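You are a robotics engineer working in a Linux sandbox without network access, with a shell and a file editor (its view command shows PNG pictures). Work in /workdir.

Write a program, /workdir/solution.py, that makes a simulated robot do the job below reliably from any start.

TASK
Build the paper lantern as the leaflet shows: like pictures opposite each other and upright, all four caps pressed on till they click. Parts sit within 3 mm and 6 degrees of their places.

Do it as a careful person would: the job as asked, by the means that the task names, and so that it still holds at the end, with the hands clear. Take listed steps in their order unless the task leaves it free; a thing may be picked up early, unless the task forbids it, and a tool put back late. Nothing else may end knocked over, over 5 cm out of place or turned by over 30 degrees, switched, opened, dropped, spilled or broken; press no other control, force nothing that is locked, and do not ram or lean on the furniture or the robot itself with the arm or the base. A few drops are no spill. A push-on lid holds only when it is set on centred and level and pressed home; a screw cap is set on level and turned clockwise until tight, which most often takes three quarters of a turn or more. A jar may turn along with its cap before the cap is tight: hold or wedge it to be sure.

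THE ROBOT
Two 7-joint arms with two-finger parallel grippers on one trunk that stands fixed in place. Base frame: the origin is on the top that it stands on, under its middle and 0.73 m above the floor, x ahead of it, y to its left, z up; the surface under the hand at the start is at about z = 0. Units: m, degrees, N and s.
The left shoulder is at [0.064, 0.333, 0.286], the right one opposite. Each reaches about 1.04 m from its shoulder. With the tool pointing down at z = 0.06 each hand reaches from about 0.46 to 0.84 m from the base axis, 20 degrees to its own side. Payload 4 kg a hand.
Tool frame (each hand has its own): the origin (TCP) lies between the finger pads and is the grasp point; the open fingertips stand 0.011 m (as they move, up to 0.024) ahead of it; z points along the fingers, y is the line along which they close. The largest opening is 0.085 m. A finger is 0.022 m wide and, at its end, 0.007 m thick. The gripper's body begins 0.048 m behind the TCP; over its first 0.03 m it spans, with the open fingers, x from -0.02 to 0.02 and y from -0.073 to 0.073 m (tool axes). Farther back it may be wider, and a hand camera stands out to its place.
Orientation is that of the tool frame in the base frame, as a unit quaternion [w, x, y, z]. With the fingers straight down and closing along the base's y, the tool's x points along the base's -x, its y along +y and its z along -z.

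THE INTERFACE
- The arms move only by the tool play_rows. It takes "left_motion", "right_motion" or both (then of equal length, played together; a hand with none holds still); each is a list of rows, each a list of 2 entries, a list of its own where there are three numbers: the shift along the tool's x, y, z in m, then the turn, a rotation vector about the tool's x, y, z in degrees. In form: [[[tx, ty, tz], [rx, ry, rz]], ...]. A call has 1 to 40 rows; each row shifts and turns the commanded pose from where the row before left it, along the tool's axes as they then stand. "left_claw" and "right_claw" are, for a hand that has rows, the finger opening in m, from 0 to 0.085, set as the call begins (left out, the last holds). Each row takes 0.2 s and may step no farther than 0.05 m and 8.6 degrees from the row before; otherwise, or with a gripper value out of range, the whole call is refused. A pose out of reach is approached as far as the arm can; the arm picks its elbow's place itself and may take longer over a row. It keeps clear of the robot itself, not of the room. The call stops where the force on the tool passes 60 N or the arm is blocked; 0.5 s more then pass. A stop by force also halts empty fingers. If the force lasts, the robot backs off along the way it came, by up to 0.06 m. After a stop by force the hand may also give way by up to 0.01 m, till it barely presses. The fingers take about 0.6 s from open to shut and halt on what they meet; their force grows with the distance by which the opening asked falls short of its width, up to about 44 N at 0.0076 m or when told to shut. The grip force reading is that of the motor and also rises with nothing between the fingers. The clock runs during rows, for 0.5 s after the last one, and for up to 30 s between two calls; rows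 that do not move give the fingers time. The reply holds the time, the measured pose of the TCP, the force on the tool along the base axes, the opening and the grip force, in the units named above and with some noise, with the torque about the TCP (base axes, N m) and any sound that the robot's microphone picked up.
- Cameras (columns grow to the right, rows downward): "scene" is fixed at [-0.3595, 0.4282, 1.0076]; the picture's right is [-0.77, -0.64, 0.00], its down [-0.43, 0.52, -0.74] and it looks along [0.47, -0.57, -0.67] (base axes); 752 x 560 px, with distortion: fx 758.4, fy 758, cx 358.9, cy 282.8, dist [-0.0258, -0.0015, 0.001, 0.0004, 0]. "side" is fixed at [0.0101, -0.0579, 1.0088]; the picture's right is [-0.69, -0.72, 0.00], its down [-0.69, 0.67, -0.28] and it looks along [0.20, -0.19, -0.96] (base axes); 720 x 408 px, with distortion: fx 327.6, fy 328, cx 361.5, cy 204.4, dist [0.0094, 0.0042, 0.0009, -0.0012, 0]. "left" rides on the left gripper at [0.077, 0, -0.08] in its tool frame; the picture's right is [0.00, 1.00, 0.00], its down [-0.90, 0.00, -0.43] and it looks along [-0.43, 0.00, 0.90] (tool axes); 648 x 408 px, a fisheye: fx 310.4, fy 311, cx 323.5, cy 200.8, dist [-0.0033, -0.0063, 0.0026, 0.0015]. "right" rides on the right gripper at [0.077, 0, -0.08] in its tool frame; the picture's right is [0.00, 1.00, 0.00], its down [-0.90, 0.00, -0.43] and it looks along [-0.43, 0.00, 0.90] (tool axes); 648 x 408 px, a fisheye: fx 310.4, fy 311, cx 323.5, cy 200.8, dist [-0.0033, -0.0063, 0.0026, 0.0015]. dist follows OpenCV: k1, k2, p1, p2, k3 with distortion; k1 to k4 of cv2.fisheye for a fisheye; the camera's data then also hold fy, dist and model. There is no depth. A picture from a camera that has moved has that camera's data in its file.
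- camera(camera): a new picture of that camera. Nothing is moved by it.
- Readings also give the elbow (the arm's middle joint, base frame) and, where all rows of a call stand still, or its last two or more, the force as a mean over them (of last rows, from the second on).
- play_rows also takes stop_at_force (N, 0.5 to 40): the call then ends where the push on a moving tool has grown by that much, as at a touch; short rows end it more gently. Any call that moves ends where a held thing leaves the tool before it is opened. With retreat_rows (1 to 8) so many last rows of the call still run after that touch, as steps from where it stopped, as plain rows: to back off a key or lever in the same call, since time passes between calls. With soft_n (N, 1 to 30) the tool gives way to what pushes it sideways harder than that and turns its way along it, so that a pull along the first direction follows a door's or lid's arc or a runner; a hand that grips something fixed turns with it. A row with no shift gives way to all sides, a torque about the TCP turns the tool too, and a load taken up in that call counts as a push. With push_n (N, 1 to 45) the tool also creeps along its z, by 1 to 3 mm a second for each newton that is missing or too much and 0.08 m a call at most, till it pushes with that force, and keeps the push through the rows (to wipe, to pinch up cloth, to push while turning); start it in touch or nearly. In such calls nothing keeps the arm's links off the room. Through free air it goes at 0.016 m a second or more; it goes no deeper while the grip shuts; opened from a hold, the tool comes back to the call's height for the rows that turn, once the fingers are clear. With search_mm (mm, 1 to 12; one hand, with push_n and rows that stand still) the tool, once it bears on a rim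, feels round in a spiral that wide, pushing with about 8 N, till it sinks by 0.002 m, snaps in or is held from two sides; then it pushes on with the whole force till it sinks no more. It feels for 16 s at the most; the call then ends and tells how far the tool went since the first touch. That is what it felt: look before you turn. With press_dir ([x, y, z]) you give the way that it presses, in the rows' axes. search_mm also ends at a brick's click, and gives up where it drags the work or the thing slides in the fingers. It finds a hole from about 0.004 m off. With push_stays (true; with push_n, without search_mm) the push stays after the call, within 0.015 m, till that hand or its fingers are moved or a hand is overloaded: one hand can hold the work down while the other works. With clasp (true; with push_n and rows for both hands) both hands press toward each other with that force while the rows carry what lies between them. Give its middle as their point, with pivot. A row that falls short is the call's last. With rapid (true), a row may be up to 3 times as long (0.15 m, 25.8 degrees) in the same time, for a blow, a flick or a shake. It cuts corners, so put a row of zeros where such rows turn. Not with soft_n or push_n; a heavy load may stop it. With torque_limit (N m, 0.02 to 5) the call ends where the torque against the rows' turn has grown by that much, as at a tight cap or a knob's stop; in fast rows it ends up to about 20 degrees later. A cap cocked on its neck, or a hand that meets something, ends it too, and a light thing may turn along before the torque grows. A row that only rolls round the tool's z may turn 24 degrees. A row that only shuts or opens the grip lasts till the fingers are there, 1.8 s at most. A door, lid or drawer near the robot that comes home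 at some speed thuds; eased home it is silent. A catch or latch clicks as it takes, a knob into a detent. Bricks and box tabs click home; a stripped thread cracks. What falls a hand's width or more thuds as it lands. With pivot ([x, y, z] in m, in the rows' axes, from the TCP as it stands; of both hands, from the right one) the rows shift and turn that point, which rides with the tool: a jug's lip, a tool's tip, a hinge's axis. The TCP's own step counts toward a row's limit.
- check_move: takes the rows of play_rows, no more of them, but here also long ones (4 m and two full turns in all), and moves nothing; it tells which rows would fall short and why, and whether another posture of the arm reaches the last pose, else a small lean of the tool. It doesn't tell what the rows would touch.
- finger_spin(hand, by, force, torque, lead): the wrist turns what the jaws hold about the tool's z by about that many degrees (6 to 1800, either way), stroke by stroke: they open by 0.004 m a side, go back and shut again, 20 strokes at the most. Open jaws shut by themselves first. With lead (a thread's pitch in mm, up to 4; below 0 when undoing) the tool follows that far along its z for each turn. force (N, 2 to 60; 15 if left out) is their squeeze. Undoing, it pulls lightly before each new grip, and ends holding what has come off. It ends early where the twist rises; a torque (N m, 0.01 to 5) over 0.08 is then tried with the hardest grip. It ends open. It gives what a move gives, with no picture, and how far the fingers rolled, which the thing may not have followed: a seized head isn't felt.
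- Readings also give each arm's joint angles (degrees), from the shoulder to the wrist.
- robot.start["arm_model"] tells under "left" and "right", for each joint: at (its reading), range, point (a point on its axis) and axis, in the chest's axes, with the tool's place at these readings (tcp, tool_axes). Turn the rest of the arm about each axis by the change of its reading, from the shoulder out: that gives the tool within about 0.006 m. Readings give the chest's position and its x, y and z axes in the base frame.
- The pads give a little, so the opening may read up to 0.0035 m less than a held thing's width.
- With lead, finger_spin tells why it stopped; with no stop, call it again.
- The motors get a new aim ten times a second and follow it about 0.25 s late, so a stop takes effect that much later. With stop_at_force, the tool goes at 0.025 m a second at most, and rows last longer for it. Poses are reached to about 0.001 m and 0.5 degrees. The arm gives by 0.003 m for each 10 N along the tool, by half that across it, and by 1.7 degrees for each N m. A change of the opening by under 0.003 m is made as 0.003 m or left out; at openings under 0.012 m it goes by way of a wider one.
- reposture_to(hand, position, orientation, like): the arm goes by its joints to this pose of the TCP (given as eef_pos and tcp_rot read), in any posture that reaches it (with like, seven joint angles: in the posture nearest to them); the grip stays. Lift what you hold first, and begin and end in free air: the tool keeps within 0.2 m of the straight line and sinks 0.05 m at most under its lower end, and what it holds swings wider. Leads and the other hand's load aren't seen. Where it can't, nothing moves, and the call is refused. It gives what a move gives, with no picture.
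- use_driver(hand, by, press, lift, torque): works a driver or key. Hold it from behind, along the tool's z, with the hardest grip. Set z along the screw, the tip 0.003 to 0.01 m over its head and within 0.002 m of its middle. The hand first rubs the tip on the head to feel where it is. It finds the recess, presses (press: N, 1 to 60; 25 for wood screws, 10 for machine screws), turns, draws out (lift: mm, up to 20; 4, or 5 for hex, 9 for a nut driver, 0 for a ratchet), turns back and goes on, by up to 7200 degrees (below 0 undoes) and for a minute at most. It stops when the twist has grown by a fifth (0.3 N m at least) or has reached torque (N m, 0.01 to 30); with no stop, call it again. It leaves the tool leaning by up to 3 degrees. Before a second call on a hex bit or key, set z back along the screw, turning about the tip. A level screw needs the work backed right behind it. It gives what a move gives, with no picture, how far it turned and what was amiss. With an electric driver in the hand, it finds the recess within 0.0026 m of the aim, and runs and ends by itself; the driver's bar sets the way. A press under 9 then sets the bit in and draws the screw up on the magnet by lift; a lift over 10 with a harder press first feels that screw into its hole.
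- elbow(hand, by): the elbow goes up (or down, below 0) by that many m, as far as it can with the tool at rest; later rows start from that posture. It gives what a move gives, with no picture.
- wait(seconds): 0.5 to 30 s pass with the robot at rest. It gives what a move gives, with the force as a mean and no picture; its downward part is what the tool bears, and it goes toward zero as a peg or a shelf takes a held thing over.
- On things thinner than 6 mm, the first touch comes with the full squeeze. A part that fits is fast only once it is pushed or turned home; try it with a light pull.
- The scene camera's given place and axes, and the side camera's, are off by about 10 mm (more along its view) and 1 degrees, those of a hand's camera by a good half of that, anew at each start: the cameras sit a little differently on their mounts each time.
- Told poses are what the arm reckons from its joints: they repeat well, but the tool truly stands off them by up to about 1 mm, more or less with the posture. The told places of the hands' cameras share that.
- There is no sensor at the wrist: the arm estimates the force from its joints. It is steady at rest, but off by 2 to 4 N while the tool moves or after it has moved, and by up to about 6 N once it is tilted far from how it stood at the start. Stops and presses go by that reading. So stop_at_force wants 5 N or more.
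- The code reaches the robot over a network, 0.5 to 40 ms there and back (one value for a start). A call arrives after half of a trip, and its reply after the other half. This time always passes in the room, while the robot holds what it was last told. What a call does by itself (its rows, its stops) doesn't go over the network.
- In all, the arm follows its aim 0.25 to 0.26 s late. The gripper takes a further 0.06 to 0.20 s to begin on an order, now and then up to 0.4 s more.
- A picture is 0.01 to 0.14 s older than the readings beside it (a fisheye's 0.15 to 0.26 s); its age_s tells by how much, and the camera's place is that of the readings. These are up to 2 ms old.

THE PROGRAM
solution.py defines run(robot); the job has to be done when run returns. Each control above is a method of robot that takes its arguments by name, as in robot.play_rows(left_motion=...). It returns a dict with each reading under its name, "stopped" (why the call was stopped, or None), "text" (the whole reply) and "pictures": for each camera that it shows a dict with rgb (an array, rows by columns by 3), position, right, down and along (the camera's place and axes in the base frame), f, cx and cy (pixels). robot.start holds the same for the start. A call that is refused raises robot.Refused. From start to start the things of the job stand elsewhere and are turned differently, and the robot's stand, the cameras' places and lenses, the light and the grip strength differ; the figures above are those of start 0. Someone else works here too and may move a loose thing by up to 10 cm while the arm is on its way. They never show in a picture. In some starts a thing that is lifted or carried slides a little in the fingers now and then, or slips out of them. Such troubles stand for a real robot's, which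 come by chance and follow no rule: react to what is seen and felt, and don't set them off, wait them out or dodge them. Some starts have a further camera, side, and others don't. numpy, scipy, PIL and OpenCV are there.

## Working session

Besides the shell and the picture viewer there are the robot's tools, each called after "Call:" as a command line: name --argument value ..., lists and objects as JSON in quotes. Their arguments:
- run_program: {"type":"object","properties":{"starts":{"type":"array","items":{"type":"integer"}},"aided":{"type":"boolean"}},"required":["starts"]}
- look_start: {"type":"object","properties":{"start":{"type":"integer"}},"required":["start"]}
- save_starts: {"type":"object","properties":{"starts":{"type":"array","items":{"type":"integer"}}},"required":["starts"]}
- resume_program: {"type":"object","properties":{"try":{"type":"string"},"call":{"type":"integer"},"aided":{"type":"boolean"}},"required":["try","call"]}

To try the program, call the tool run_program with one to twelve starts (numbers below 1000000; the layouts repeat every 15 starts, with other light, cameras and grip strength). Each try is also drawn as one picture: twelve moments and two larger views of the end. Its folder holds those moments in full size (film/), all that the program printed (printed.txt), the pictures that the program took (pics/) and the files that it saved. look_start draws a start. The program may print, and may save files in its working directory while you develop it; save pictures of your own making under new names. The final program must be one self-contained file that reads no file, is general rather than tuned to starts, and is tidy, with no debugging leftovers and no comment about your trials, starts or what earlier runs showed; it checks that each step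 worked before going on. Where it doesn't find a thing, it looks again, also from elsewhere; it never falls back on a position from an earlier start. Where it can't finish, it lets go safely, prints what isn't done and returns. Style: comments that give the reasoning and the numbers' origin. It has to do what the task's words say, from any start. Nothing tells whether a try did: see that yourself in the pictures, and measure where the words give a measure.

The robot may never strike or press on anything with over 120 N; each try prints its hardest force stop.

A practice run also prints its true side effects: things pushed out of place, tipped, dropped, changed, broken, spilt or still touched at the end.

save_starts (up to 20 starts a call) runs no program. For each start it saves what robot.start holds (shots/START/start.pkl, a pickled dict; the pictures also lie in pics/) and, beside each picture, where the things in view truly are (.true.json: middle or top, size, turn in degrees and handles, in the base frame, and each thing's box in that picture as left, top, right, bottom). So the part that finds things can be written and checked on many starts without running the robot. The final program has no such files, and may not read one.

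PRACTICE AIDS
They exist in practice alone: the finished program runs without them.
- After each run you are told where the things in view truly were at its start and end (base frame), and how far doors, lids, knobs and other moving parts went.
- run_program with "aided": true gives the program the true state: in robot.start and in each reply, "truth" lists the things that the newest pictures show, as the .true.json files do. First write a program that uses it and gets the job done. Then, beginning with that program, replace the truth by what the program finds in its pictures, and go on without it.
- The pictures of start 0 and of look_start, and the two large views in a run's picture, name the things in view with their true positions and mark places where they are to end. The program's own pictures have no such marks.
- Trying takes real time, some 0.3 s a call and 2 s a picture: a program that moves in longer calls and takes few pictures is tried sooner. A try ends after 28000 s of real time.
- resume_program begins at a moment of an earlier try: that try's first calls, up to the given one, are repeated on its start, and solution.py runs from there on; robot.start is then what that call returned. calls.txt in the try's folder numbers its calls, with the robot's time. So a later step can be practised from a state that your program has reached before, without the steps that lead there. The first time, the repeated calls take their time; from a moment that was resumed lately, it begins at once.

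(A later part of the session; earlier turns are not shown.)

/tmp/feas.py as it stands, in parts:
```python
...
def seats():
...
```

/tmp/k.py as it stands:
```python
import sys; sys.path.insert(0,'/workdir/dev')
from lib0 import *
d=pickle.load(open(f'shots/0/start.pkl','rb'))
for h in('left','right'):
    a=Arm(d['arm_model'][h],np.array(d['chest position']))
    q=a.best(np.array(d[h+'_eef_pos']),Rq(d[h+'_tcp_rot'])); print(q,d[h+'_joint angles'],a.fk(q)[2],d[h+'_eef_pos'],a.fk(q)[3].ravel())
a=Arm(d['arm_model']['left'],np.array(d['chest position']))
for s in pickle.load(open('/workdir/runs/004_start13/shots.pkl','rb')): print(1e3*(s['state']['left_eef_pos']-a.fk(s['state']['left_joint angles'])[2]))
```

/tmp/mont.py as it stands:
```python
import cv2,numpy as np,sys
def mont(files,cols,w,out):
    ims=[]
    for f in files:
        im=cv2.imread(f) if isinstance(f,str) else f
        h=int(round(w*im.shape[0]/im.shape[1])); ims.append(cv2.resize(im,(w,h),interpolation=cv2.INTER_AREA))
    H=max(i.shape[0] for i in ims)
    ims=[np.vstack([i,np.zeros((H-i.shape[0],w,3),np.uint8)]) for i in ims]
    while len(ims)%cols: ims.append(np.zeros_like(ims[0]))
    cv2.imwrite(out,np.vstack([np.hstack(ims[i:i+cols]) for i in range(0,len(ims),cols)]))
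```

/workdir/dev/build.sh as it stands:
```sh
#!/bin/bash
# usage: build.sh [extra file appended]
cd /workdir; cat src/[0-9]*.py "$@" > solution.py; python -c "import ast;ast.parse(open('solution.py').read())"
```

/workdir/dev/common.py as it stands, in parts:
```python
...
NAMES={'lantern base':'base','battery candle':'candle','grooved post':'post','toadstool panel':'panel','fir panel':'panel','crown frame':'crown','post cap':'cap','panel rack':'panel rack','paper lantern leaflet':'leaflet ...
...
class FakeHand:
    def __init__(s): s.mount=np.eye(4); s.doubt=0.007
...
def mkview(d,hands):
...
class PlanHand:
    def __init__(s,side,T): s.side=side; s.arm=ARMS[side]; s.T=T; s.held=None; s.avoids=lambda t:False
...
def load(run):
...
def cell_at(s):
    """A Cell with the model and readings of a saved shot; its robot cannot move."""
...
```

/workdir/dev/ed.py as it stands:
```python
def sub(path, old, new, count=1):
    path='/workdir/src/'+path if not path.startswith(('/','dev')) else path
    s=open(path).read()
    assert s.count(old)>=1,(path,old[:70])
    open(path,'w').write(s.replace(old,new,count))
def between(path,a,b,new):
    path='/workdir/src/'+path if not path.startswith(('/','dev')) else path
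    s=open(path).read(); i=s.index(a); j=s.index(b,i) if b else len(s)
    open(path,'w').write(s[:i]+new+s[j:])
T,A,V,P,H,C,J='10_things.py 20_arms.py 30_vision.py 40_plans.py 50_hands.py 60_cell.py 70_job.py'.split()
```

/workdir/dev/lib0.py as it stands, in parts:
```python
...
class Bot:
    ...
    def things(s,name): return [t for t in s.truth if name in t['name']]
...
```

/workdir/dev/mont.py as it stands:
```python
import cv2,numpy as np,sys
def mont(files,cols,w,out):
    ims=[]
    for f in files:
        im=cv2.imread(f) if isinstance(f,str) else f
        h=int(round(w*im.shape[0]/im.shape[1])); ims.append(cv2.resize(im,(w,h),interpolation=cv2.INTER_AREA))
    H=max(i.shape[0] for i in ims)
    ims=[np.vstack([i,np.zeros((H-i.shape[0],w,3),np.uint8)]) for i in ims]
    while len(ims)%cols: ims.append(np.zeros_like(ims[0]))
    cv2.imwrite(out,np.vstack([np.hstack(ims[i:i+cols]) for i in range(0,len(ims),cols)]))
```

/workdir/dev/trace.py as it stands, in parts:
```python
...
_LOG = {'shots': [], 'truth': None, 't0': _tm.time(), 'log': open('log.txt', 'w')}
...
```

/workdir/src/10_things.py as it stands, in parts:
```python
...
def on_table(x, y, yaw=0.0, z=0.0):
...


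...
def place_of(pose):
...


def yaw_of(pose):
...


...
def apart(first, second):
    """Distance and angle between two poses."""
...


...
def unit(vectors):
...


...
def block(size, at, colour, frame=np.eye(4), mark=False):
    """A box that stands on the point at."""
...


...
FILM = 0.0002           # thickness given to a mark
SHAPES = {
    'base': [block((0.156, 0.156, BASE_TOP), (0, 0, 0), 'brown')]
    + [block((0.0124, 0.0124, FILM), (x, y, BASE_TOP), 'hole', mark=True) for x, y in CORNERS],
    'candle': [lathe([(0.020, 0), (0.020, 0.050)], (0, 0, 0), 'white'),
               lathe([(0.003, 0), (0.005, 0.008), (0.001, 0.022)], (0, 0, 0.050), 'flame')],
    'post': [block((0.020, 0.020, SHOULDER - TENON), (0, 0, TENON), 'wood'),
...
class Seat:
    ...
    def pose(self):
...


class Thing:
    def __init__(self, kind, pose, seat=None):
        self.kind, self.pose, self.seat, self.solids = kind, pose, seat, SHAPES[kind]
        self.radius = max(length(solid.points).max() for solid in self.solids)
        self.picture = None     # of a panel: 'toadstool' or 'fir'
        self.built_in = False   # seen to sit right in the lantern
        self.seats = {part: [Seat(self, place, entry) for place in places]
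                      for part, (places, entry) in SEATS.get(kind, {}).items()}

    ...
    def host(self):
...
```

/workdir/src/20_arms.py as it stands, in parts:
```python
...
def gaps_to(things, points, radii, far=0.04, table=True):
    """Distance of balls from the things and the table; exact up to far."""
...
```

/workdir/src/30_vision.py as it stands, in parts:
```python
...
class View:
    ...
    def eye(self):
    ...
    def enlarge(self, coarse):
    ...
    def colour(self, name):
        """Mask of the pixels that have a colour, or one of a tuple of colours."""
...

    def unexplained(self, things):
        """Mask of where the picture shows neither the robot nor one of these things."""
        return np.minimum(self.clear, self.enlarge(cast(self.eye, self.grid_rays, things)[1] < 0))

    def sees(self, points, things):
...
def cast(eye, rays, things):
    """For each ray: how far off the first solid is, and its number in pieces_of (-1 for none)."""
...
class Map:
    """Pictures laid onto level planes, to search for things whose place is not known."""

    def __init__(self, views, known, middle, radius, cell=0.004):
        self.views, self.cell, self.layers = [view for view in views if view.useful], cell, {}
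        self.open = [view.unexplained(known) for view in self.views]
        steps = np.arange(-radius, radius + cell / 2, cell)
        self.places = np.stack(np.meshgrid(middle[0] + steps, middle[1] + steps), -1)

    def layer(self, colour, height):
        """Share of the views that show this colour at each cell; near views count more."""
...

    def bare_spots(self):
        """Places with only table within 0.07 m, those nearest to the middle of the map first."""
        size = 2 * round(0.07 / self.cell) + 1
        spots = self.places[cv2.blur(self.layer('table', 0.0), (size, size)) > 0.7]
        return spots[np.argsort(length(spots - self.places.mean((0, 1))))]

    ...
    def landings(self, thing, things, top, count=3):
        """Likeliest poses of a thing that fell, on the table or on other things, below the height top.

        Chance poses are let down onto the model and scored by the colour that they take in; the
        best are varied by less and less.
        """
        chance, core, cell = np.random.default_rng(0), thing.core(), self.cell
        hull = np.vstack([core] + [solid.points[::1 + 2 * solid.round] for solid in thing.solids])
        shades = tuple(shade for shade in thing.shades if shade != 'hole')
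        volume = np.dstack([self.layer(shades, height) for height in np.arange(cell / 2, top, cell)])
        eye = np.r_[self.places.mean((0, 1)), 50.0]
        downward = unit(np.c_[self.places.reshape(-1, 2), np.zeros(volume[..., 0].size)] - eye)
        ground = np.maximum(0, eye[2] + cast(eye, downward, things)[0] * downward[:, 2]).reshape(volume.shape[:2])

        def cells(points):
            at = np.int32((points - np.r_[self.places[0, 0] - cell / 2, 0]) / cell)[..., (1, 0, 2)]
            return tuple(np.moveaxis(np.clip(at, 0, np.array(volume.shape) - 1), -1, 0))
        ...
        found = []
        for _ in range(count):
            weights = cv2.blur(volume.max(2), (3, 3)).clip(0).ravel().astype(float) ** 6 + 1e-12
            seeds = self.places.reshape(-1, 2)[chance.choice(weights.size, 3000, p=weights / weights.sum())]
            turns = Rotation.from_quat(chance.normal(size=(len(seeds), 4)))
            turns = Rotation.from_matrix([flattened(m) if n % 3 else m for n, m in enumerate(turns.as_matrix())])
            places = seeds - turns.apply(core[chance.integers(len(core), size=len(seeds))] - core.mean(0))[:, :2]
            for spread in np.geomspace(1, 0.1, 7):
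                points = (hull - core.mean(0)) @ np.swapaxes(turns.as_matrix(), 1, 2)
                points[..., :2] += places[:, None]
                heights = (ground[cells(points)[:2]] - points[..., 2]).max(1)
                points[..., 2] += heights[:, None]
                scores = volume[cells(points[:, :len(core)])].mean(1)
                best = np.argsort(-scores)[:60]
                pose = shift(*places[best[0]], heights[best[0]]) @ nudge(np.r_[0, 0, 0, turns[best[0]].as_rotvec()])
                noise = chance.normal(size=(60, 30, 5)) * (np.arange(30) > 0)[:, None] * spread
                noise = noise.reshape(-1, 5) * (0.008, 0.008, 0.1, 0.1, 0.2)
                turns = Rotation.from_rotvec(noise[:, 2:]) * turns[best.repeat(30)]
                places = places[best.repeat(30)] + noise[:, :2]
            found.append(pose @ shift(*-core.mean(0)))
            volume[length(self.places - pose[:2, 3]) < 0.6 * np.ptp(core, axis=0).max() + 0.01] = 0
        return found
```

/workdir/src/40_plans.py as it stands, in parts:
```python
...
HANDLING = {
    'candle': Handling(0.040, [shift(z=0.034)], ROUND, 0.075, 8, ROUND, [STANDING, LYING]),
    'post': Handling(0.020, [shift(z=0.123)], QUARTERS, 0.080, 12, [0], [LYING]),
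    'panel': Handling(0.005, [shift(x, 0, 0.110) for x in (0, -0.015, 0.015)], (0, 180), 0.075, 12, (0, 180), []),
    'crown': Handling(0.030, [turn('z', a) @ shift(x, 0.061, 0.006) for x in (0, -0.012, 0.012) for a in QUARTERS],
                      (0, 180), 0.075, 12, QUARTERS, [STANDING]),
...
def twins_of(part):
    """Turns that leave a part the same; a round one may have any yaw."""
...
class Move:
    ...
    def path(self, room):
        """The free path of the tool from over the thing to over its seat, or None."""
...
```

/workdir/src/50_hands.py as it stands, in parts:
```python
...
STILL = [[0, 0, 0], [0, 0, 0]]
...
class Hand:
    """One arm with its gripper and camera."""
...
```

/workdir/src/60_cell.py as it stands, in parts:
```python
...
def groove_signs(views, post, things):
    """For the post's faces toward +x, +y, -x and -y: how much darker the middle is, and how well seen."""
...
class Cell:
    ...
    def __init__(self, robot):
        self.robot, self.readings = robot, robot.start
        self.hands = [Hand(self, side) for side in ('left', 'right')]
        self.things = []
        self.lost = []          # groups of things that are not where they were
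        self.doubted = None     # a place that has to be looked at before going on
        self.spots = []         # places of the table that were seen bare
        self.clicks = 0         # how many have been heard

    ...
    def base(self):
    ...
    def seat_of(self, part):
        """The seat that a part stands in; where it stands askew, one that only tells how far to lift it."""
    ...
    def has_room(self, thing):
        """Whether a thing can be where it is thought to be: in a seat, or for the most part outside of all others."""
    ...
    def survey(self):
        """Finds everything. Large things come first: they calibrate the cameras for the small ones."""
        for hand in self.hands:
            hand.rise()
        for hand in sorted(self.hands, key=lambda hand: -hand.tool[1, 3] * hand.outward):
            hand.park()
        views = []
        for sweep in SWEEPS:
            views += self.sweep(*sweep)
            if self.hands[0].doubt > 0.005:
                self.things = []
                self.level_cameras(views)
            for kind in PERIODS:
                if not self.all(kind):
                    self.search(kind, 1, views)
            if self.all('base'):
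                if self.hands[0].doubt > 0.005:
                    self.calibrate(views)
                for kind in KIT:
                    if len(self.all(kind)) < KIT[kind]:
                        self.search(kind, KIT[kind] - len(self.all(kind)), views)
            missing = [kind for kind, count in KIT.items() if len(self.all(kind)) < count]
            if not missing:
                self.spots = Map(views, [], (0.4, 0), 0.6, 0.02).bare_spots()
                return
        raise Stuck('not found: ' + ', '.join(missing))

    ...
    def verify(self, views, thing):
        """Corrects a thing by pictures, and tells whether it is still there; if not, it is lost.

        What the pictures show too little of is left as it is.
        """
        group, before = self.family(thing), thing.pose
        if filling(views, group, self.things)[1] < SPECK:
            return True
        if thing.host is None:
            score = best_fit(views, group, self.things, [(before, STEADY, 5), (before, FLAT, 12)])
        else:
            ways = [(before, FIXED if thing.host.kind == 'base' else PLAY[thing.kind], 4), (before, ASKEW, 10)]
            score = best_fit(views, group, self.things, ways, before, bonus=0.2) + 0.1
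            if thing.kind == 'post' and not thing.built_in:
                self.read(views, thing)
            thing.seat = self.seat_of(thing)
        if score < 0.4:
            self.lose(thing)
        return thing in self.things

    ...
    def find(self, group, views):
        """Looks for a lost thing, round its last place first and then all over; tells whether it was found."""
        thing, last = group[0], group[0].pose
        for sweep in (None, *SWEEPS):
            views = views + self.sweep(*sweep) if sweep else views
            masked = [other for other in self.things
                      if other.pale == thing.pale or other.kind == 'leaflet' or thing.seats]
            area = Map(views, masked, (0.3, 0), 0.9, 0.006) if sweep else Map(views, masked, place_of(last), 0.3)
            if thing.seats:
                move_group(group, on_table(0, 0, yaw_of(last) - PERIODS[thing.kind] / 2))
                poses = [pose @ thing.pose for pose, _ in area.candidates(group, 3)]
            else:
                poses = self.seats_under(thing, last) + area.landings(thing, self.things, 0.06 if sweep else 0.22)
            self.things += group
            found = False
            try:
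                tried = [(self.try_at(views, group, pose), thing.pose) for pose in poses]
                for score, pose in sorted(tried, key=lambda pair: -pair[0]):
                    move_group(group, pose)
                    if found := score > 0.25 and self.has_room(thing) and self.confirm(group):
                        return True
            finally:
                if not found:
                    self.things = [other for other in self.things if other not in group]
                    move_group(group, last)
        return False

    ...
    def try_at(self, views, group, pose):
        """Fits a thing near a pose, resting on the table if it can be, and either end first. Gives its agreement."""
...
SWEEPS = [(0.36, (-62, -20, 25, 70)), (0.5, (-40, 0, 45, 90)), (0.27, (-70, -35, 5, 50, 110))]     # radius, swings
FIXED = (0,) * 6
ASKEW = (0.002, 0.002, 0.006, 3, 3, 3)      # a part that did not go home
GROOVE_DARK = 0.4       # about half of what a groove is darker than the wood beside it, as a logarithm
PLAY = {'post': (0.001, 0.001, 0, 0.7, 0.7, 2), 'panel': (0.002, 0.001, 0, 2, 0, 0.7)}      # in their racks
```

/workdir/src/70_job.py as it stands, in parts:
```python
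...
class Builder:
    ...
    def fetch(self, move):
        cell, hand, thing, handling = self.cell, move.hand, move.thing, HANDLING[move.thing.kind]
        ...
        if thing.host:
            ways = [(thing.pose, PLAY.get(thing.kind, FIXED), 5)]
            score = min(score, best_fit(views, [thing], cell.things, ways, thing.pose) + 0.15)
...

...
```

```bash
cd /workdir; python - <<'E'
import sys; sys.path.insert(0,'dev')
from ed import *
sub(V,'''    def unexplained(self, things):
        """Mask of where the picture shows neither the robot nor one of these things."""
        return np.minimum(self.clear, self.enlarge(cast(self.eye, self.grid_rays, things)[1] < 0))
''','''    def unexplained(self, things, table=None):
        """Mask of where the picture shows neither the robot nor one of these things, nor what is off the table."""
        shown = cast(self.eye, self.grid_rays, things)[1] < 0
        if table is not None:
            shown &= cast(self.eye, self.grid_rays, [table])[1] >= 0
        return np.minimum(self.clear, self.enlarge(shown))
''')
sub(V,'''    def __init__(self, views, known, middle, radius, cell=0.004):''','''    def __init__(self, views, known, middle, radius, cell=0.004, table=None):''')
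sub(V,'''view.unexplained(known) for''','''view.unexplained(known, table) for''')
sub(V,'''    def bare_spots(self):''','''    def table(self):
        """The table as a thing: the smallest rectangle round the largest patch that was seen to have its colour."""
        _, patches, sizes, _ = cv2.connectedComponentsWithStats(np.uint8(self.layer(('table',), 0.0) > 0.7))
        patch = self.places[patches == 1 + sizes[1:, cv2.CC_STAT_AREA].argmax()]
        middle, size, yaw = cv2.minAreaRect(np.float32(patch))
        return Thing('table', on_table(*middle, yaw), solids=[block((*size, FILM), (0, 0, -FILM), 'table')])

    def bare_spots(self):''')
sub(T,'''    def __init__(self, kind, pose, seat=None):
        self.kind, self.pose, self.seat, self.solids = kind, pose, seat, SHAPES[kind]''','''    def __init__(self, kind, pose, seat=None, solids=None):
        self.kind, self.pose, self.seat, self.solids = kind, pose, seat, solids or SHAPES[kind]''')
sub(V,'''        Chance poses are let down onto the model and scored by the colour that they take in; the
        best are varied by less and less.
        """
        chance, core, cell = np.random.default_rng(0), thing.core(), self.cell
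        hull = np.vstack([core] + [solid.points[::1 + 2 * solid.round] for solid in thing.solids])
''','''        Chance poses are let down onto the model and scored by the colour that they take in, less
        that round them; the best are varied by less and less.
        """
        chance, core, cell = np.random.default_rng(0), thing.core(), self.cell
        hull = np.vstack([solid.points[::1 + 2 * solid.round] for solid in thing.solids] + [core])
        halo = core[chance.integers(len(core), size=800)] + 0.02 * unit(chance.normal(size=(800, 3)))
        halo = halo[gaps_to([Thing(thing.kind, np.eye(4))], halo, 0, table=False) > 0.008][:len(core)]
''')
sub(V,'''                points = (hull - core.mean(0)) @ np.swapaxes(turns.as_matrix(), 1, 2)
                points[..., :2] += places[:, None]
                heights = (ground[cells(points)[:2]] - points[..., 2]).max(1)
                points[..., 2] += heights[:, None]
                scores = volume[cells(points[:, :len(core)])].mean(1)
''','''                points = (np.vstack([hull, halo]) - core.mean(0)) @ np.swapaxes(turns.as_matrix(), 1, 2)
                points[..., :2] += places[:, None]
                heights = (ground[cells(points)[:2]] - points[..., 2])[:, :len(hull)].max(1)
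                points[..., 2] += heights[:, None]
                shown = volume[cells(points[:, len(hull) - len(core):])]
                scores = shown[:, :len(core)].mean(1) - 0.5 * shown[:, len(core):].mean(1)
''')
sub(C,'''        self.spots = []         # places of the table that were seen bare
''','''        self.table = None
        self.spots = []         # places of the table that were seen bare
''')
sub(C,'''                self.spots = Map(views, [], (0.4, 0), 0.6, 0.02).bare_spots()
''','''                self.table = Map(views, self.things, (0.3, 0), 1.1, 0.01).table()
                self.spots = Map(views, [], (0.4, 0), 0.6, 0.02).bare_spots()
''')
sub(C,'''            area = Map(views, masked, (0.3, 0), 0.9, 0.006) if sweep else Map(views, masked, place_of(last), 0.3)
''','''            area = Map(views, masked, *(((0.3, 0), 0.9, 0.006) if sweep else (place_of(last), 0.3, 0.004)), self.table)
''')
sub(C,'''            ways = [(before, FIXED if thing.host.kind == 'base' else PLAY[thing.kind], 4), (before, ASKEW, 10)]
''','''            ways = [(before, SNUG if thing.host.kind == 'base' else PLAY[thing.kind], 4), (before, ASKEW, 10)]
''')
sub(C,'''            thing.seat = self.seat_of(thing)
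        if score < 0.4:''','''            thing.seat = self.seat_of(thing)
            if thing.seat in self.base.seats[thing.kind]:
                thing.pose = min(thing.seat.pose @ twins_of(thing), key=lambda pose: apart(pose, thing.pose)[1])
        if score < 0.4:''')
sub(C,'''FIXED = (0,) * 6
''','''SNUG = (0.0007, 0.0007, 0.0003, 0.5, 0.5, 0.7)      # the play of a part in the lantern
''')
sub(J,"PLAY.get(thing.kind, FIXED)","PLAY.get(thing.kind, SNUG)")
E
dev/build.sh dev/trace.py
cat >> dev/common.py <<'E'
def views_of(S,ns,c):
    H={h.side:h for h in c.hands}; V=[]
    for n in ns:
        d=dict(S[n]); d['rgb']=cv2.imread(f"/workdir/runs/{d['run']}/{d['file']}")[:,:,::-1].copy(); V.append(mkview(d,H))
    return V
def table_of(S):
    ns=list(S); first=[n for n in ns if S[n]['tag'].endswith('fetch')]; c=cell_at(S[max(n for n in ns if n<first[0])])
    return Map(views_of(S,ns[:20],c),c.things,(0.3,0),1.1,0.01).table()
E
cat > /tmp/l2.py <<'E'
import sys; sys.path.insert(0,'/workdir/dev')
from common import *
run=sys.argv[1]; S=load(run); kind=sys.argv[2]; ns=list(map(int,sys.argv[3:]))
c=cell_at(S[ns[-1]]); views=views_of(S,ns,c); tb=table_of(S); print(tb.place,yaw_of(tb.pose),tb.solids[0].half)
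th=Thing(kind,np.eye(4)); masked=[o for o in c.things if o.pale==th.pale or o.kind=='leaflet']
M=Map(views,masked,place_of(views[0].hand.tool)[:2],0.3,0.004,tb)
t=time.time(); P=M.landings(th,c.things,0.22); print(time.time()-t); c.things.append(th)
for p in P:
    th.pose=p; m=th.middle; s=c.try_at(views,[th],p); print(m,p[:3,2],'%.2f'%s,th.middle,th.pose[:3,2],c.has_room(th), groove_signs(views,th,c.things) if kind=='post' else '')
print([(x['name'],x['centre'],x['yaw'],x['tilt']) for x in S[ns[-1]]['truth'] if NAMES.get(x['name'])==kind and x['tilt']>5])
E
OPENBLAS_NUM_THREADS=1 python /tmp/l2.py 020_start32 post 188 192 196
cat > /tmp/l3.py <<'E'
import sys; sys.path.insert(0,'/workdir/dev')
from common import *
for r in (31,34,35,37,40):
    tb=table_of(load('020_start%d'%r)); print(r,tb.place,yaw_of(tb.pose),tb.solids[0].half*2)
E
OPENBLAS_NUM_THREADS=1 python /tmp/l3.py
```

```text
[0.3   0.335 0.   ] 45.0 [0.704 0.371 0.   ]
2.1746249198913574
31 [ 0.33 -0.15  0.  ] 90.0 [1.4  0.74 0.  ]
34 [ 0.225 -0.255  0.   ] 0.0 [0.73 1.39 0.  ]
35 [0.298 0.332 0.   ] 45.0 [1.4   0.742 0.   ]
37 [0.33  0.045 0.   ] 90.0 [1.39 0.74 0.  ]
40 [ 0.33 -0.15  0.  ] 90.0 [1.4  0.74 0.  ]Traceback (most recent call last):
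  File "/tmp/l2.py", line 9, in <module>
    th.pose=p; m=th.middle; s=c.try_at(views,[th],p); print(m,p[:3,2],'%.2f'%s,th.middle,th.pose[:3,2],c.has_room(th), groove_signs(views,th,c.things) if kind=='post' else '')
                              ~~~~~~~~^^^^^^^^^^^^^^
  File "/workdir/solution.py", line 1681, in try_at
    results.append((best_fit(views, group, self.things, ways[:1] if thing.seats else ways), thing.pose))
                    ~~~~~~~~^^^^^^^^^^^^^^^^^^^^^^^^^^^^^^^^^^^^^^^^^^^^^^^^^^^^^^^^^^^^^^
  File "/workdir/solution.py", line 2085, in best_fit
    print('    [%d] %s %s(%d) %.2f by %s %.1f %s' % (_LOG['spy'].n, who, group[0].kind, len(group), r, ((group[0].middle - old[0]) * 1e3).round(1), apart(old[1], group[0].pose)[1], _vs(group[0])))
                                                     ~~~~^^^^^^^
KeyError: 'spy'
```

```bash
cd /workdir; dev/build.sh; OPENBLAS_NUM_THREADS=1 python /tmp/l2.py 020_start32 post 188 192 196; python - <<'E'
import sys; sys.path.insert(0,'/workdir/dev')
from common import *
S=load('020_start32'); print([x for x in S[196]['truth'] if x['tilt']>5])
E
```

```text
[0.3   0.335 0.   ] 45.0 [0.704 0.371 0.   ]
2.0682876110076904
[0.589 0.374 0.012] [ 0.485 -0.874  0.007] 0.93 [0.59  0.374 0.01 ] [ 0.485 -0.874  0.   ] True (array([ 0.24 , -0.005, -0.052,  0.   ]), array([ 3.249, 87.734,  3.733,  0.   ]))
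[0.54  0.541 0.1  ] [-0.483 -0.037 -0.875] 0.01 [0.542 0.542 0.085] [-0. -0. -1.] True (array([ 0.   , -0.049, -0.016, -0.095]), array([ 0.   , 24.387, 30.279, 14.779]))
[0.346 0.394 0.15 ] [-0.775 -0.563 -0.286] 0.00 [0.345 0.394 0.01 ] [-0.815 -0.58  -0.   ] False (array([ 0.004,  0.   ,  0.   , -0.027]), array([ 6.45 ,  0.   ,  0.   , 10.495]))
[('grooved post', [0.591, 0.374, 0.01], 31.0, 90)]
[{'name': 'grooved post', 'centre': [0.591, 0.374, 0.01], 'size': [0.02, 0.02, 0.169], 'yaw': 31.0, 'tilt': 90, 'foot_top_z': [0.0, 0.02]}]
```

```bash
cd /workdir; cat > dev/drop.py <<'E'


# ===== development: let parts fall on purpose =====
import zlib as _zl
_DROP = {'plan': None, 'count': {}}
_play = Hand.play
def _dropping(self, rows, opening=None, **guards):
    if _DROP['plan'] is None:
        rng = _DROP['rng'] = np.random.default_rng(_zl.crc32(str(self.cell.robot.start['left_joint angles']).encode() + self.cell.robot.start['pictures']['scene']['rgb'].tobytes()[:5000]))
        _DROP['plan'] = {k: int(rng.integers({'post': 4, 'panel': 4, 'cap': 4}.get(k, 1))) for k in _KINDS(rng)}; print('NOTE plan', _DROP['plan'])
    names = [_sys._getframe(i).f_code.co_name for i in (1, 2, 3)]
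    if self.held is not None and names == ['travel', 'go', 'deliver']:
        kind = self.held.kind; n = _DROP['count'][kind] = _DROP['count'].get(kind, -1) + 1
        if _DROP['plan'].get(kind) == n:
            k = int(_DROP['rng'].uniform(0.05, 0.9) * len(rows))
            if k: _play(self, rows[:k])
            print('NOTE dropping', kind, 'at', place_of(self.tool), 'call', _LOG['spy'].n)
            return _play(self, rows[k:k + 2] + [STILL] * 2, HANDLING[kind].width + 0.008)
    return _play(self, rows, opening, **guards)
Hand.play = _dropping
E
echo "_KINDS = lambda rng: ['candle', 'post', 'crown', 'cap'] if rng.uniform() < 0.7 else ['panel']" > /tmp/k.py; dev/build.sh dev/trace.py dev/drop.py /tmp/k.py
```

```text
(no output)
```

Call:
run_program --starts '[30,33,36,38,39,41,42,44]' --aided true

```text
start 30: the program ran to its end; ended at 365 s after 214 calls; force stops 0; side effects: none; picture: runs/021_start30/film.png
truly, at the start (base frame, m): lantern base middle [0.272, -0.188, 0.013], turned -66.0 degrees; battery candle middle [0.03, -0.193, 0.036], turned 2.0 degrees; grooved post middle [0.343, -0.397, 0.095], turned -106.0 degrees; grooved post middle [0.329, -0.445, 0.095], turned -16.0 degrees; grooved post middle [0.315, -0.493, 0.095], turned -106.0 degrees; grooved post middle [0.301, -0.541, 0.095], turned 164.0 degrees; toadstool panel middle [0.201, 0.03, 0.071], turned -92.0 degrees; fir panel middle [0.246, 0.029, 0.071], turned -92.0 degrees; toadstool panel middle [0.336, 0.026, 0.071], turned -92.0 degrees; fir panel middle [0.291, 0.027, 0.071], turned -92.0 degrees; crown frame middle [0.062, -0.575, 0.006], turned -9.0 degrees; post cap middle [0.059, -0.069, 0.011], turned -114.0 degrees; post cap middle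 [0.028, -0.255, 0.011], turned 112.0 degrees; post cap middle [0.17, -0.352, 0.011], turned 143.0 degrees; post cap middle [0.141, -0.434, 0.011], turned -18.0 degrees; post rack middle [0.322, -0.469, 0.012], turned -106.0 degrees
truly, at the end (base frame, m): lantern base middle [0.272, -0.188, 0.013], turned -66.0 degrees; battery candle middle [0.168, -0.204, 0.02], turned -131.0 degrees; grooved post middle [0.343, -0.397, 0.095], turned -106.0 degrees; grooved post middle [0.329, -0.445, 0.095], turned -16.0 degrees; grooved post middle [0.315, -0.493, 0.095], turned -106.0 degrees; grooved post middle [0.301, -0.541, 0.095], turned 164.0 degrees; toadstool panel middle [0.201, 0.03, 0.071], turned -92.0 degrees; fir panel middle [0.246, 0.029, 0.071], turned -92.0 degrees; toadstool panel middle [0.336, 0.026, 0.071], turned -92.0 degrees; fir panel middle [0.291, 0.027, 0.071], turned -92.0 degrees; crown frame middle [0.062, -0.575, 0.006], turned -9.0 degrees; post cap middle [0.059, -0.069, 0.011], turned -114.0 degrees; post cap middle [0.028, -0.255, 0.011], turned 112.0 degrees; post cap middle [0.17, -0.352, 0.011], turned 143.0 degrees; post cap middle [0.141, -0.434, 0.011], turned -18.0 degrees

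start 33: the program ran to its end; ended at 570 s after 403 calls; force stops 0; side effects: none; picture: runs/021_start33/film.png
truly, at the start (base frame, m): lantern base middle [0.468, 0.016, 0.013], turned 157.0 degrees; battery candle middle [0.621, -0.165, 0.036], turned -122.0 degrees; grooved post middle [0.37, 0.16, 0.095], turned 90.0 degrees; grooved post middle [0.37, 0.21, 0.095], turned -180.0 degrees; grooved post middle [0.37, 0.26, 0.095], turned 90.0 degrees; grooved post middle [0.37, 0.31, 0.095], turned 0.0 degrees; toadstool panel middle [0.506, -0.322, 0.071], turned 57.0 degrees; fir panel middle [0.468, -0.297, 0.071], turned 57.0 degrees; toadstool panel middle [0.393, -0.249, 0.071], turned 57.0 degrees; fir panel middle [0.431, -0.273, 0.071], turned 57.0 degrees; crown frame middle [0.51, 0.35, 0.006], turned 96.0 degrees; post cap middle [0.639, 0.172, 0.011], turned 50.0 degrees; post cap middle [0.618, -0.009, 0.011], turned 107.0 degrees; post cap middle [0.409, -0.129, 0.011], turned -164.0 degrees; post cap middle [0.636, 0.055, 0.011], turned 165.0 degrees; post rack middle [0.37, 0.235, 0.012], turned 90.0 degrees
truly, at the end (base frame, m): lantern base middle [0.468, 0.016, 0.013], turned 157.0 degrees; battery candle middle [0.467, 0.015, 0.052], turned -59.0 degrees; grooved post middle [0.459, 0.166, 0.01], turned -133.0 degrees; grooved post middle [0.438, 0.091, 0.097], turned -113.0 degrees; grooved post middle [0.498, -0.061, 0.097], turned 66.0 degrees; grooved post middle [0.391, -0.015, 0.097], turned -24.0 degrees; toadstool panel middle [0.506, -0.322, 0.071], turned 57.0 degrees; fir panel middle [0.468, -0.297, 0.071], turned 57.0 degrees; toadstool panel middle [0.393, -0.249, 0.071], turned 57.0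 degrees; fir panel middle [0.431, -0.273, 0.071], turned 57.0 degrees; crown frame middle [0.51, 0.35, 0.006], turned 96.0 degrees; post cap middle [0.639, 0.172, 0.011], turned 50.0 degrees; post cap middle [0.618, -0.009, 0.011], turned 107.0 degrees; post cap middle [0.409, -0.129, 0.011], turned -164.0 degrees; post cap middle [0.636, 0.055, 0.011], turned 165.0 degrees

start 36: the program ran to its end; ended at 542 s after 384 calls; force stops 0; side effects: none; picture: runs/021_start36/film.png
truly, at the start (base frame, m): lantern base middle [0.384, -0.021, 0.013], turned 14.0 degrees; battery candle middle [0.523, 0.038, 0.036], turned -4.0 degrees; grooved post middle [0.327, 0.203, 0.095], turned 71.0 degrees; grooved post middle [0.343, 0.25, 0.095], turned 161.0 degrees; grooved post middle [0.36, 0.297, 0.095], turned 71.0 degrees; grooved post middle [0.376, 0.344, 0.095], turned -19.0 degrees; toadstool panel middle [0.599, -0.292, 0.071], turned 85.0 degrees; fir panel middle [0.554, -0.288, 0.071], turned 85.0 degrees; toadstool panel middle [0.464, -0.28, 0.071], turned 85.0 degrees; fir panel middle [0.509, -0.284, 0.071], turned 85.0 degrees; crown frame middle [0.525, 0.17, 0.006], turned -89.0 degrees; post cap middle [0.657, 0.088, 0.011], turned 124.0 degrees; post cap middle [0.56, -0.032, 0.011], turned 48.0 degrees; post cap middle [0.66, 0.025, 0.011], turned 83.0 degrees; post cap middle [0.593, -0.158, 0.011], turned 120.0 degrees; post rack middle [0.352, 0.274, 0.012], turned 71.0 degrees
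truly, at the end (base frame, m): lantern base middle [0.384, -0.021, 0.013], turned 14.0 degrees; battery candle middle [0.384, -0.022, 0.052], turned -20.0 degrees; grooved post middle [0.435, 0.097, 0.019], turned 42.0 degrees; grooved post middle [0.454, -0.064, 0.097], turned 104.0 degrees; grooved post middle [0.342, -0.091, 0.097], turned 13.0 degrees; grooved post middle [0.314, 0.021, 0.097], turned -77.0 degrees; toadstool panel middle [0.599, -0.292, 0.071], turned 85.0 degrees; fir panel middle [0.554, -0.288, 0.071], turned 85.0 degrees; toadstool panel middle [0.464, -0.28, 0.071], turned 85.0 degrees; fir panel middle [0.509, -0.284, 0.071], turned 85.0 degrees; crown frame middle [0.525, 0.17, 0.006], turned -89.0 degrees; post cap middle [0.657, 0.088, 0.011], turned 124.0 degrees; post cap middle [0.56, -0.032, 0.011], turned 48.0 degrees; post cap middle [0.66, 0.025, 0.011], turned 83.0 degrees; post cap middle [0.593, -0.158, 0.011], turned 120.0 degrees

start 38: the program ran to its end; ended at 597 s after 376 calls; force stops 0; side effects: andon candle on the floor; picture: runs/021_start38/film.png
truly, at the start (base frame, m): lantern base middle [0.155, -0.179, 0.013], turned 5.0 degrees; battery candle middle [0.012, -0.128, 0.036], turned 60.0 degrees; grooved post middle [0.322, -0.449, 0.095], turned -93.0 degrees; grooved post middle [0.319, -0.498, 0.095], turned -3.0 degrees; grooved post middle [0.316, -0.548, 0.095], turned -93.0 degrees; grooved post middle [0.314, -0.598, 0.095], turned 177.0 degrees; toadstool panel middle [0.177, 0.03, 0.071], turned -105.0 degrees; fir panel middle [0.22, 0.018, 0.071], turned -105.0 degrees; toadstool panel middle [0.307, -0.005, 0.071], turned -105.0 degrees; fir panel middle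 [0.264, 0.007, 0.071], turned -105.0 degrees; crown frame middle [0.166, -0.621, 0.006], turned -92.0 degrees; post cap middle [0.097, 0.043, 0.011], turned 124.0 degrees; post cap middle [0.156, -0.393, 0.011], turned 160.0 degrees; post cap middle [0.221, -0.34, 0.011], turned -11.0 degrees; post cap middle [-0.015, -0.251, 0.011], turned 71.0 degrees; paper lantern leaflet middle [0.492, -0.347, 0.133], turned -97.0 degrees
truly, at the end (base frame, m): lantern base middle [0.155, -0.179, 0.013], turned 5.0 degrees; grooved post middle [0.322, -0.449, 0.095], turned -93.0 degrees; grooved post middle [0.319, -0.498, 0.095], turned -3.0 degrees; grooved post middle [0.316, -0.548, 0.095], turned -93.0 degrees; grooved post middle [0.314, -0.598, 0.095], turned 177.0 degrees; toadstool panel middle [0.177, 0.03, 0.071], turned -105.0 degrees; fir panel middle [0.22, 0.018, 0.071], turned -105.0 degrees; toadstool panel middle [0.307, -0.005, 0.071], turned -105.0 degrees; fir panel middle [0.264, 0.007, 0.071], turned -105.0 degrees; crown frame middle [0.166, -0.621, 0.006], turned -92.0 degrees; post cap middle [0.097, 0.043, 0.011], turned 124.0 degrees; post cap middle [0.156, -0.393, 0.011], turned 160.0 degrees; post cap middle [0.221, -0.34, 0.011], turned -11.0 degrees; post cap middle [-0.015, -0.251, 0.011], turned 71.0 degrees

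start 39: the program ran to its end; ended at 598 s after 451 calls; force stops 0; side effects: none; picture: runs/021_start39/film.png
truly, at the start (base frame, m): lantern base middle [0.512, -0.057, 0.013], turned -75.0 degrees; battery candle middle [0.661, -0.127, 0.036], turned -7.0 degrees; grooved post middle [0.309, 0.137, 0.095], turned 73.0 degrees; grooved post middle [0.324, 0.185, 0.095], turned 163.0 degrees; grooved post middle [0.338, 0.233, 0.095], turned 73.0 degrees; grooved post middle [0.353, 0.281, 0.095], turned -17.0 degrees; toadstool panel middle [0.438, -0.26, 0.071], turned 93.0 degrees; fir panel middle [0.394, -0.263, 0.071], turned 93.0 degrees; toadstool panel middle [0.304, -0.268, 0.071], turned 93.0 degrees; fir panel middle [0.349, -0.265, 0.071], turned 93.0 degrees; crown frame middle [0.487, 0.253, 0.006], turned 8.0 degrees; post cap middle [0.615, 0.299, 0.011], turned 11.0 degrees; post cap middle [0.547, 0.127, 0.011], turned 114.0 degrees; post cap middle [0.6, 0.102, 0.011], turned -14.0 degrees; post cap middle [0.493, 0.08, 0.011], turned 6.0 degrees; post rack middle [0.331, 0.209, 0.012], turned 73.0 degrees
truly, at the end (base frame, m): lantern base middle [0.512, -0.057, 0.013], turned -75.0 degrees; battery candle middle [0.512, -0.057, 0.052], turned 9.0 degrees; grooved post middle [0.563, 0.003, 0.036], turned 81.0 degrees; grooved post middle [0.583, -0.098, 0.097], turned 106.0 degrees; grooved post middle [0.471, -0.129, 0.097], turned 15.0 degrees; grooved post middle [0.442, -0.016, 0.097], turned -75.0 degrees; toadstool panel middle [0.438, -0.26, 0.071], turned 93.0 degrees; fir panel middle [0.394, -0.263, 0.071], turned 93.0 degrees; toadstool panel middle [0.304, -0.268, 0.071], turned 93.0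 degrees; fir panel middle [0.349, -0.265, 0.071], turned 93.0 degrees; crown frame middle [0.487, 0.253, 0.006], turned 8.0 degrees; post cap middle [0.615, 0.299, 0.011], turned 11.0 degrees; post cap middle [0.547, 0.127, 0.011], turned 114.0 degrees; post cap middle [0.6, 0.102, 0.011], turned -14.0 degrees; post cap middle [0.493, 0.08, 0.011], turned 6.0 degrees

start 41: the program ran to its end; ended at 1514 s after 1086 calls; force stops 0; side effects: none; picture: runs/021_start41/film.png
truly, at the start (base frame, m): lantern base middle [0.393, -0.286, 0.013], turned -143.0 degrees; battery candle middle [0.594, -0.252, 0.036], turned 111.0 degrees; grooved post middle [0.272, -0.157, 0.095], turned 137.0 degrees; grooved post middle [0.235, -0.123, 0.095], turned -133.0 degrees; grooved post middle [0.199, -0.089, 0.095], turned 137.0 degrees; grooved post middle [0.163, -0.055, 0.095], turned 47.0 degrees; toadstool panel middle [0.566, -0.392, 0.071], turned 138.0 degrees; fir panel middle [0.536, -0.425, 0.071], turned 138.0 degrees; toadstool panel middle [0.476, -0.491, 0.071], turned 138.0 degrees; fir panel middle [0.506, -0.458, 0.071], turned 138.0 degrees; crown frame middle [0.284, 0.045, 0.006], turned -154.0 degrees; post cap middle [0.323, -0.404, 0.011], turned 21.0 degrees; post cap middle [0.643, -0.182, 0.011], turned -65.0 degrees; post cap middle [0.428, -0.059, 0.011], turned -98.0 degrees; post cap middle [0.535, -0.127, 0.011], turned 129.0 degrees; paper lantern leaflet middle [0.266, -0.551, 0.133], turned 140.0 degrees
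truly, at the end (base frame, m): lantern base middle [0.543, -0.417, 0.013], turned -133.0 degrees; battery candle middle [0.544, -0.417, 0.052], turned -154.0 degrees; grooved post middle [0.618, -0.558, 0.043], turned -15.0 degrees; grooved post middle [0.548, -0.321, 0.102], turned -134.0 degrees; grooved post middle [0.294, -0.417, 0.01], turned -127.0 degrees; grooved post middle [0.462, -0.419, 0.097], turned -44.0 degrees; toadstool panel middle [0.501, -0.377, 0.091], turned -133.0 degrees; fir panel middle [0.668, -0.497, 0.071], turned 137.0 degrees; toadstool panel middle [0.559, -0.525, 0.031], turned -106.0 degrees; fir panel middle [0.609, -0.418, 0.09], turned -101.0 degrees; crown frame middle [0.284, 0.045, 0.006], turned -154.0 degrees; post cap middle [0.316, -0.407, 0.011], turned 16.0 degrees; post cap middle [0.643, -0.182, 0.011], turned -65.0 degrees; post cap middle [0.428, -0.059, 0.011], turned -98.0 degrees; post cap middle [0.535, -0.127, 0.011], turned 129.0 degrees; paper lantern leaflet middle [0.266, -0.551, 0.133], turned 140.0 degrees

start 42: the program ran to its end; ended at 548 s after 411 calls; force stops 0; side effects: none; picture: runs/021_start42/film.png
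truly, at the start (base frame, m): lantern base middle [0.365, -0.311, 0.013], turned -145.0 degrees; battery candle middle [0.244, -0.467, 0.036], turned 170.0 degrees; grooved post middle [0.51, -0.366, 0.095], turned -39.0 degrees; grooved post middle [0.549, -0.397, 0.095], turned 51.0 degrees; grooved post middle [0.588, -0.429, 0.095], turned -39.0 degrees; grooved post middle [0.627, -0.46, 0.095], turned -129.0 degrees; toadstool panel middle [0.073, -0.155, 0.071], turned -45.0 degrees; fir panel middle [0.104, -0.123, 0.071], turned -45.0 degrees; toadstool panel middle [0.168, -0.059, 0.071], turned -45.0 degrees; fir panel middle [0.136, -0.091, 0.071], turned -45.0 degrees; crown frame middle [0.498, -0.623, 0.006], turned 58.0 degrees; post cap middle [0.014, -0.235, 0.011], turned -78.0 degrees; post cap middle [0.236, -0.24, 0.011], turned 60.0 degrees; post cap middle [0.189, -0.408, 0.011], turned 144.0 degrees; post cap middle [0.276, -0.557, 0.011], turned 78.0 degrees; paper lantern leaflet middle [0.61, -0.157, 0.133], turned -32.0 degrees
truly, at the end (base frame, m): lantern base middle [0.365, -0.311, 0.013], turned -145.0 degrees; battery candle middle [0.366, -0.31, 0.052], turned 37.0 degrees; grooved post middle [0.284, -0.297, 0.097], turned -55.0 degrees; grooved post middle [0.426, -0.377, 0.036], turned 83.0 degrees; grooved post middle [0.352, -0.392, 0.097], turned 35.0 degrees; grooved post middle [0.38, -0.23, 0.097], turned -144.0 degrees; toadstool panel middle [0.073, -0.155, 0.071], turned -45.0 degrees; fir panel middle [0.104, -0.123, 0.071], turned -45.0 degrees; toadstool panel middle [0.168, -0.059, 0.071], turned -45.0 degrees; fir panel middle [0.136, -0.091, 0.071], turned -45.0 degrees; crown frame middle [0.498, -0.623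, 0.006], turned 58.0 degrees; post cap middle [0.014, -0.235, 0.011], turned -78.0 degrees; post cap middle [0.236, -0.24, 0.011], turned 60.0 degrees; post cap middle [0.189, -0.408, 0.011], turned 144.0 degrees; post cap middle [0.276, -0.557, 0.011], turned 78.0 degrees

start 44: the program ran to its end; ended at 614 s after 439 calls; force stops 0; side effects: none; picture: runs/021_start44/film.png
truly, at the start (base frame, m): lantern base middle [0.49, -0.006, 0.013], turned 79.0 degrees; battery candle middle [0.652, -0.142, 0.036], turned -122.0 degrees; grooved post middle [0.435, 0.176, 0.095], turned 103.0 degrees; grooved post middle [0.424, 0.224, 0.095], turned -167.0 degrees; grooved post middle [0.413, 0.273, 0.095], turned 103.0 degrees; grooved post middle [0.401, 0.322, 0.095], turned 13.0 degrees; toadstool panel middle [0.549, -0.211, 0.071], turned 88.0 degrees; fir panel middle [0.504, -0.209, 0.071], turned 88.0 degrees; toadstool panel middle [0.414, -0.206, 0.071], turned 88.0 degrees; fir panel middle [0.459, -0.207, 0.071], turned 88.0 degrees; crown frame middle [0.573, 0.262, 0.006], turned -87.0 degrees; post cap middle [0.637, -0.239, 0.011], turned -95.0 degrees; post cap middle [0.618, 0.032, 0.011], turned 27.0 degrees; post cap middle [0.613, 0.093, 0.011], turned 63.0 degrees; post cap middle [0.357, 0.103, 0.011], turned -14.0 degrees; panel rack middle [0.484, -0.208, 0.014], turned 88.0 degrees
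truly, at the end (base frame, m): lantern base middle [0.49, -0.006, 0.013], turned 79.0 degrees; battery candle middle [0.49, -0.006, 0.052], turned -94.0 degrees; grooved post middle [0.558, 0.039, 0.097], turned 169.0 degrees; grooved post middle [0.444, 0.062, 0.097], turned -101.0 degrees; grooved post middle [0.536, -0.075, 0.097], turned 78.0 degrees; grooved post middle [0.25, 0.443, 0.01], turned -41.0 degrees; toadstool panel middle [0.549, -0.211, 0.071], turned 88.0 degrees; fir panel middle [0.504, -0.209, 0.071], turned 88.0 degrees; toadstool panel middle [0.414, -0.206, 0.071], turned 88.0 degrees; fir panel middle [0.459, -0.207, 0.071], turned 88.0 degrees; crown frame middle [0.573, 0.262, 0.006], turned -87.0 degrees; post cap middle [0.637, -0.239, 0.011], turned -95.0 degrees; post cap middle [0.618, 0.032, 0.011], turned 27.0 degrees; post cap middle [0.613, 0.093, 0.011], turned 63.0 degrees; post cap middle [0.357, 0.103, 0.011], turned -14.0 degrees
```

```bash
cd /workdir; python dev/judge.py 021 130 | grep -v "CHECK" | cut -c1-170
```

```text
== 021_start30 BAD 14 [('battery candle', [0.168, -0.204, 0.02], -131.0, 90.0), ('grooved post', [0.343, -0.397, 0.095], -106.0, 0.0)] ['real time 274 s, cpu 56 s']
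    NOTE plan {'candle': 0, 'post': 2, 'crown': 0, 'cap': 2}
    Going on after this: the candle is not where it was
    NOTE dropping candle at [ 0.167 -0.222  0.086] call 181
    Going on after this: the candle slipped out of the left hand
    Cannot finish: neither arm can bring the candle to its place
    Not done: put in 1 candle, put in 4 post, put in 2 toadstool panel, put in 2 fir panel, put in 1 crown, put in 4 cap
== 021_start33 BAD 10 [('grooved post', [0.459, 0.166, 0.01], -133.0, 90.0), ('toadstool panel', [0.506, -0.322, 0.071], 57.0, 2.0)] ['real time 387 s, cpu 64 s']
    NOTE plan {'candle': 0, 'post': 1, 'crown': 0, 'cap': 3}
    NOTE dropping candle at [0.523 0.032 0.09 ] call 148
    Going on after this: the candle slipped out of the right hand
    NOTE dropping post at [0.51  0.069 0.328] call 280
      [281] t=406.0 play_rows  ['heard: thud'] [0.5432, 0.0456, 0.3188] F [0.0, 0.6, -1.4] 0.0281 0.0
    Going on after this: the post slipped out of the left hand
    Cannot finish: neither arm can bring the post to its place
    Not done: put in 1 post, put in 2 toadstool panel, put in 2 fir panel, put in 1 crown, put in 4 cap
== 021_start36 BAD 10 [('grooved post', [0.435, 0.097, 0.019], 42.0, 84.0), ('toadstool panel', [0.599, -0.292, 0.071], 85.0, 2.0)] ['real time 362 s, cpu 60 s']
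    NOTE plan {'candle': 0, 'post': 0, 'crown': 0, 'cap': 0}
    NOTE dropping candle at [0.523 0.038 0.109] call 150
    Going on after this: the candle slipped out of the left hand
    NOTE dropping post at [0.364 0.162 0.185] call 240
    Going on after this: the post slipped out of the left hand
    Cannot finish: neither arm can bring the post to its place
    Not done: put in 1 post, put in 2 toadstool panel, put in 2 fir panel, put in 1 crown, put in 4 cap
== 021_start38 BAD 13 [('grooved post', [0.322, -0.449, 0.095], -93.0, 0.0), ('grooved post', [0.319, -0.498, 0.095], -3.0, 0.0)] ['real time 389 s, cpu 76 s']
    NOTE plan {'candle': 0, 'post': 1, 'crown': 0, 'cap': 0}
    NOTE dropping candle at [ 0.013 -0.127  0.109] call 150
    Going on after this: the candle slipped out of the left hand
      [162] t=261.5 play_rows  ['heard: thud, thud'] [0.103, -0.0718, 0.2509] F [0.4, -1.7, 0.5] 0.0848 0.0
    A candle is nowhere to be seen.
    Cannot finish: a part is missing
    Not done: put in 1 candle, put in 4 post, put in 2 toadstool panel, put in 2 fir panel, put in 1 crown, put in 4 cap
== 021_start39 BAD 10 [('grooved post', [0.563, 0.003, 0.036], 81.0, 90.0), ('toadstool panel', [0.438, -0.26, 0.071], 93.0, 2.0)] ['real time 429 s, cpu 66 s']
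    NOTE plan {'panel': 3}
      [181] t=263.9 play_rows stopped in row 14 (right hand): the held thing left the tool [] [0.5691, -0.0243, 0.1819] F [-0.5, 1.2, 
    Going on after this: the post slipped out of the right hand
    Going on after this: the post does not go into the base
    Cannot finish: neither arm can bring the post to its place
    Not done: put in 1 post, put in 2 toadstool panel, put in 2 fir panel, put in 1 crown, put in 4 cap
== 021_start41 BAD 11 [('grooved post', [0.618, -0.558, 0.043], -15.0, 90.0), ('grooved post', [0.548, -0.321, 0.102], -134.0, 11.0)] ['real time 873 s, cpu 183 s']
    NOTE plan {'candle': 0, 'post': 1, 'crown': 0, 'cap': 2}
    NOTE dropping candle at [ 0.578 -0.258  0.084] call 141
    Going on after this: the candle slipped out of the right hand
    NOTE dropping post at [ 0.366 -0.079  0.22 ] call 269
    Going on after this: the post slipped out of the right hand
    Going on after this: the panel is not where it was
    Going on after this: the panel is not where it was put
    Going on after this: the right hand did not arrive: None
    Going on after this: the right hand did not arrive: None
    A panel rack is nowhere to be seen.
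    A base is nowhere to be seen.
    Cannot finish: a part is missing
    Not done: put in 1 candle, put in 4 post, put in 2 toadstool panel, put in 2 fir panel, put in 1 crown, put in 4 cap
== 021_start42 BAD 10 [('grooved post', [0.426, -0.377, 0.036], 83.0, 89.0), ('toadstool panel', [0.073, -0.155, 0.071], -45.0, 2.0)] ['real time 376 s, cpu 64 s']
    NOTE plan {'candle': 0, 'post': 2, 'crown': 0, 'cap': 3}
    NOTE dropping candle at [ 0.295 -0.434  0.104] call 145
    Going on after this: the candle slipped out of the right hand
    NOTE dropping post at [ 0.531 -0.38   0.181] call 343
    Going on after this: the post slipped out of the right hand
    Cannot finish: neither arm can bring the post to its place
    Not done: put in 1 post, put in 2 toadstool panel, put in 2 fir panel, put in 1 crown, put in 4 cap
== 021_start44 BAD 10 [('grooved post', [0.25, 0.443, 0.01], -41.0, 90.0), ('toadstool panel', [0.549, -0.211, 0.071], 88.0, 2.0)] ['real time 415 s, cpu 78 s']
    NOTE plan {'candle': 0, 'post': 2, 'crown': 0, 'cap': 0}
    NOTE dropping candle at [ 0.558 -0.048  0.096] call 148
    Going on after this: the candle slipped out of the right hand
    NOTE dropping post at [0.477 0.244 0.327] call 316
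      [317] t=430.9 play_rows  ['heard: thud'] [0.5061, 0.197, 0.3261] F [0.1, 1.8, 1.4] 0.028 0.1
    Going on after this: the post slipped out of the left hand
    Going on after this: the post rack is not where it was
      [411] t=558.8 play_rows stopped in row 15 (left hand): the held thing left the tool; ['heard: thud, thud'] [0.3278, 0.5501, 0.41
    Going on after this: the post slipped out of the left hand
    Cannot finish: neither arm can bring the post to its place
    Not done: put in 1 post, put in 2 toadstool panel, put in 2 fir panel, put in 1 crown, put in 4 cap
```

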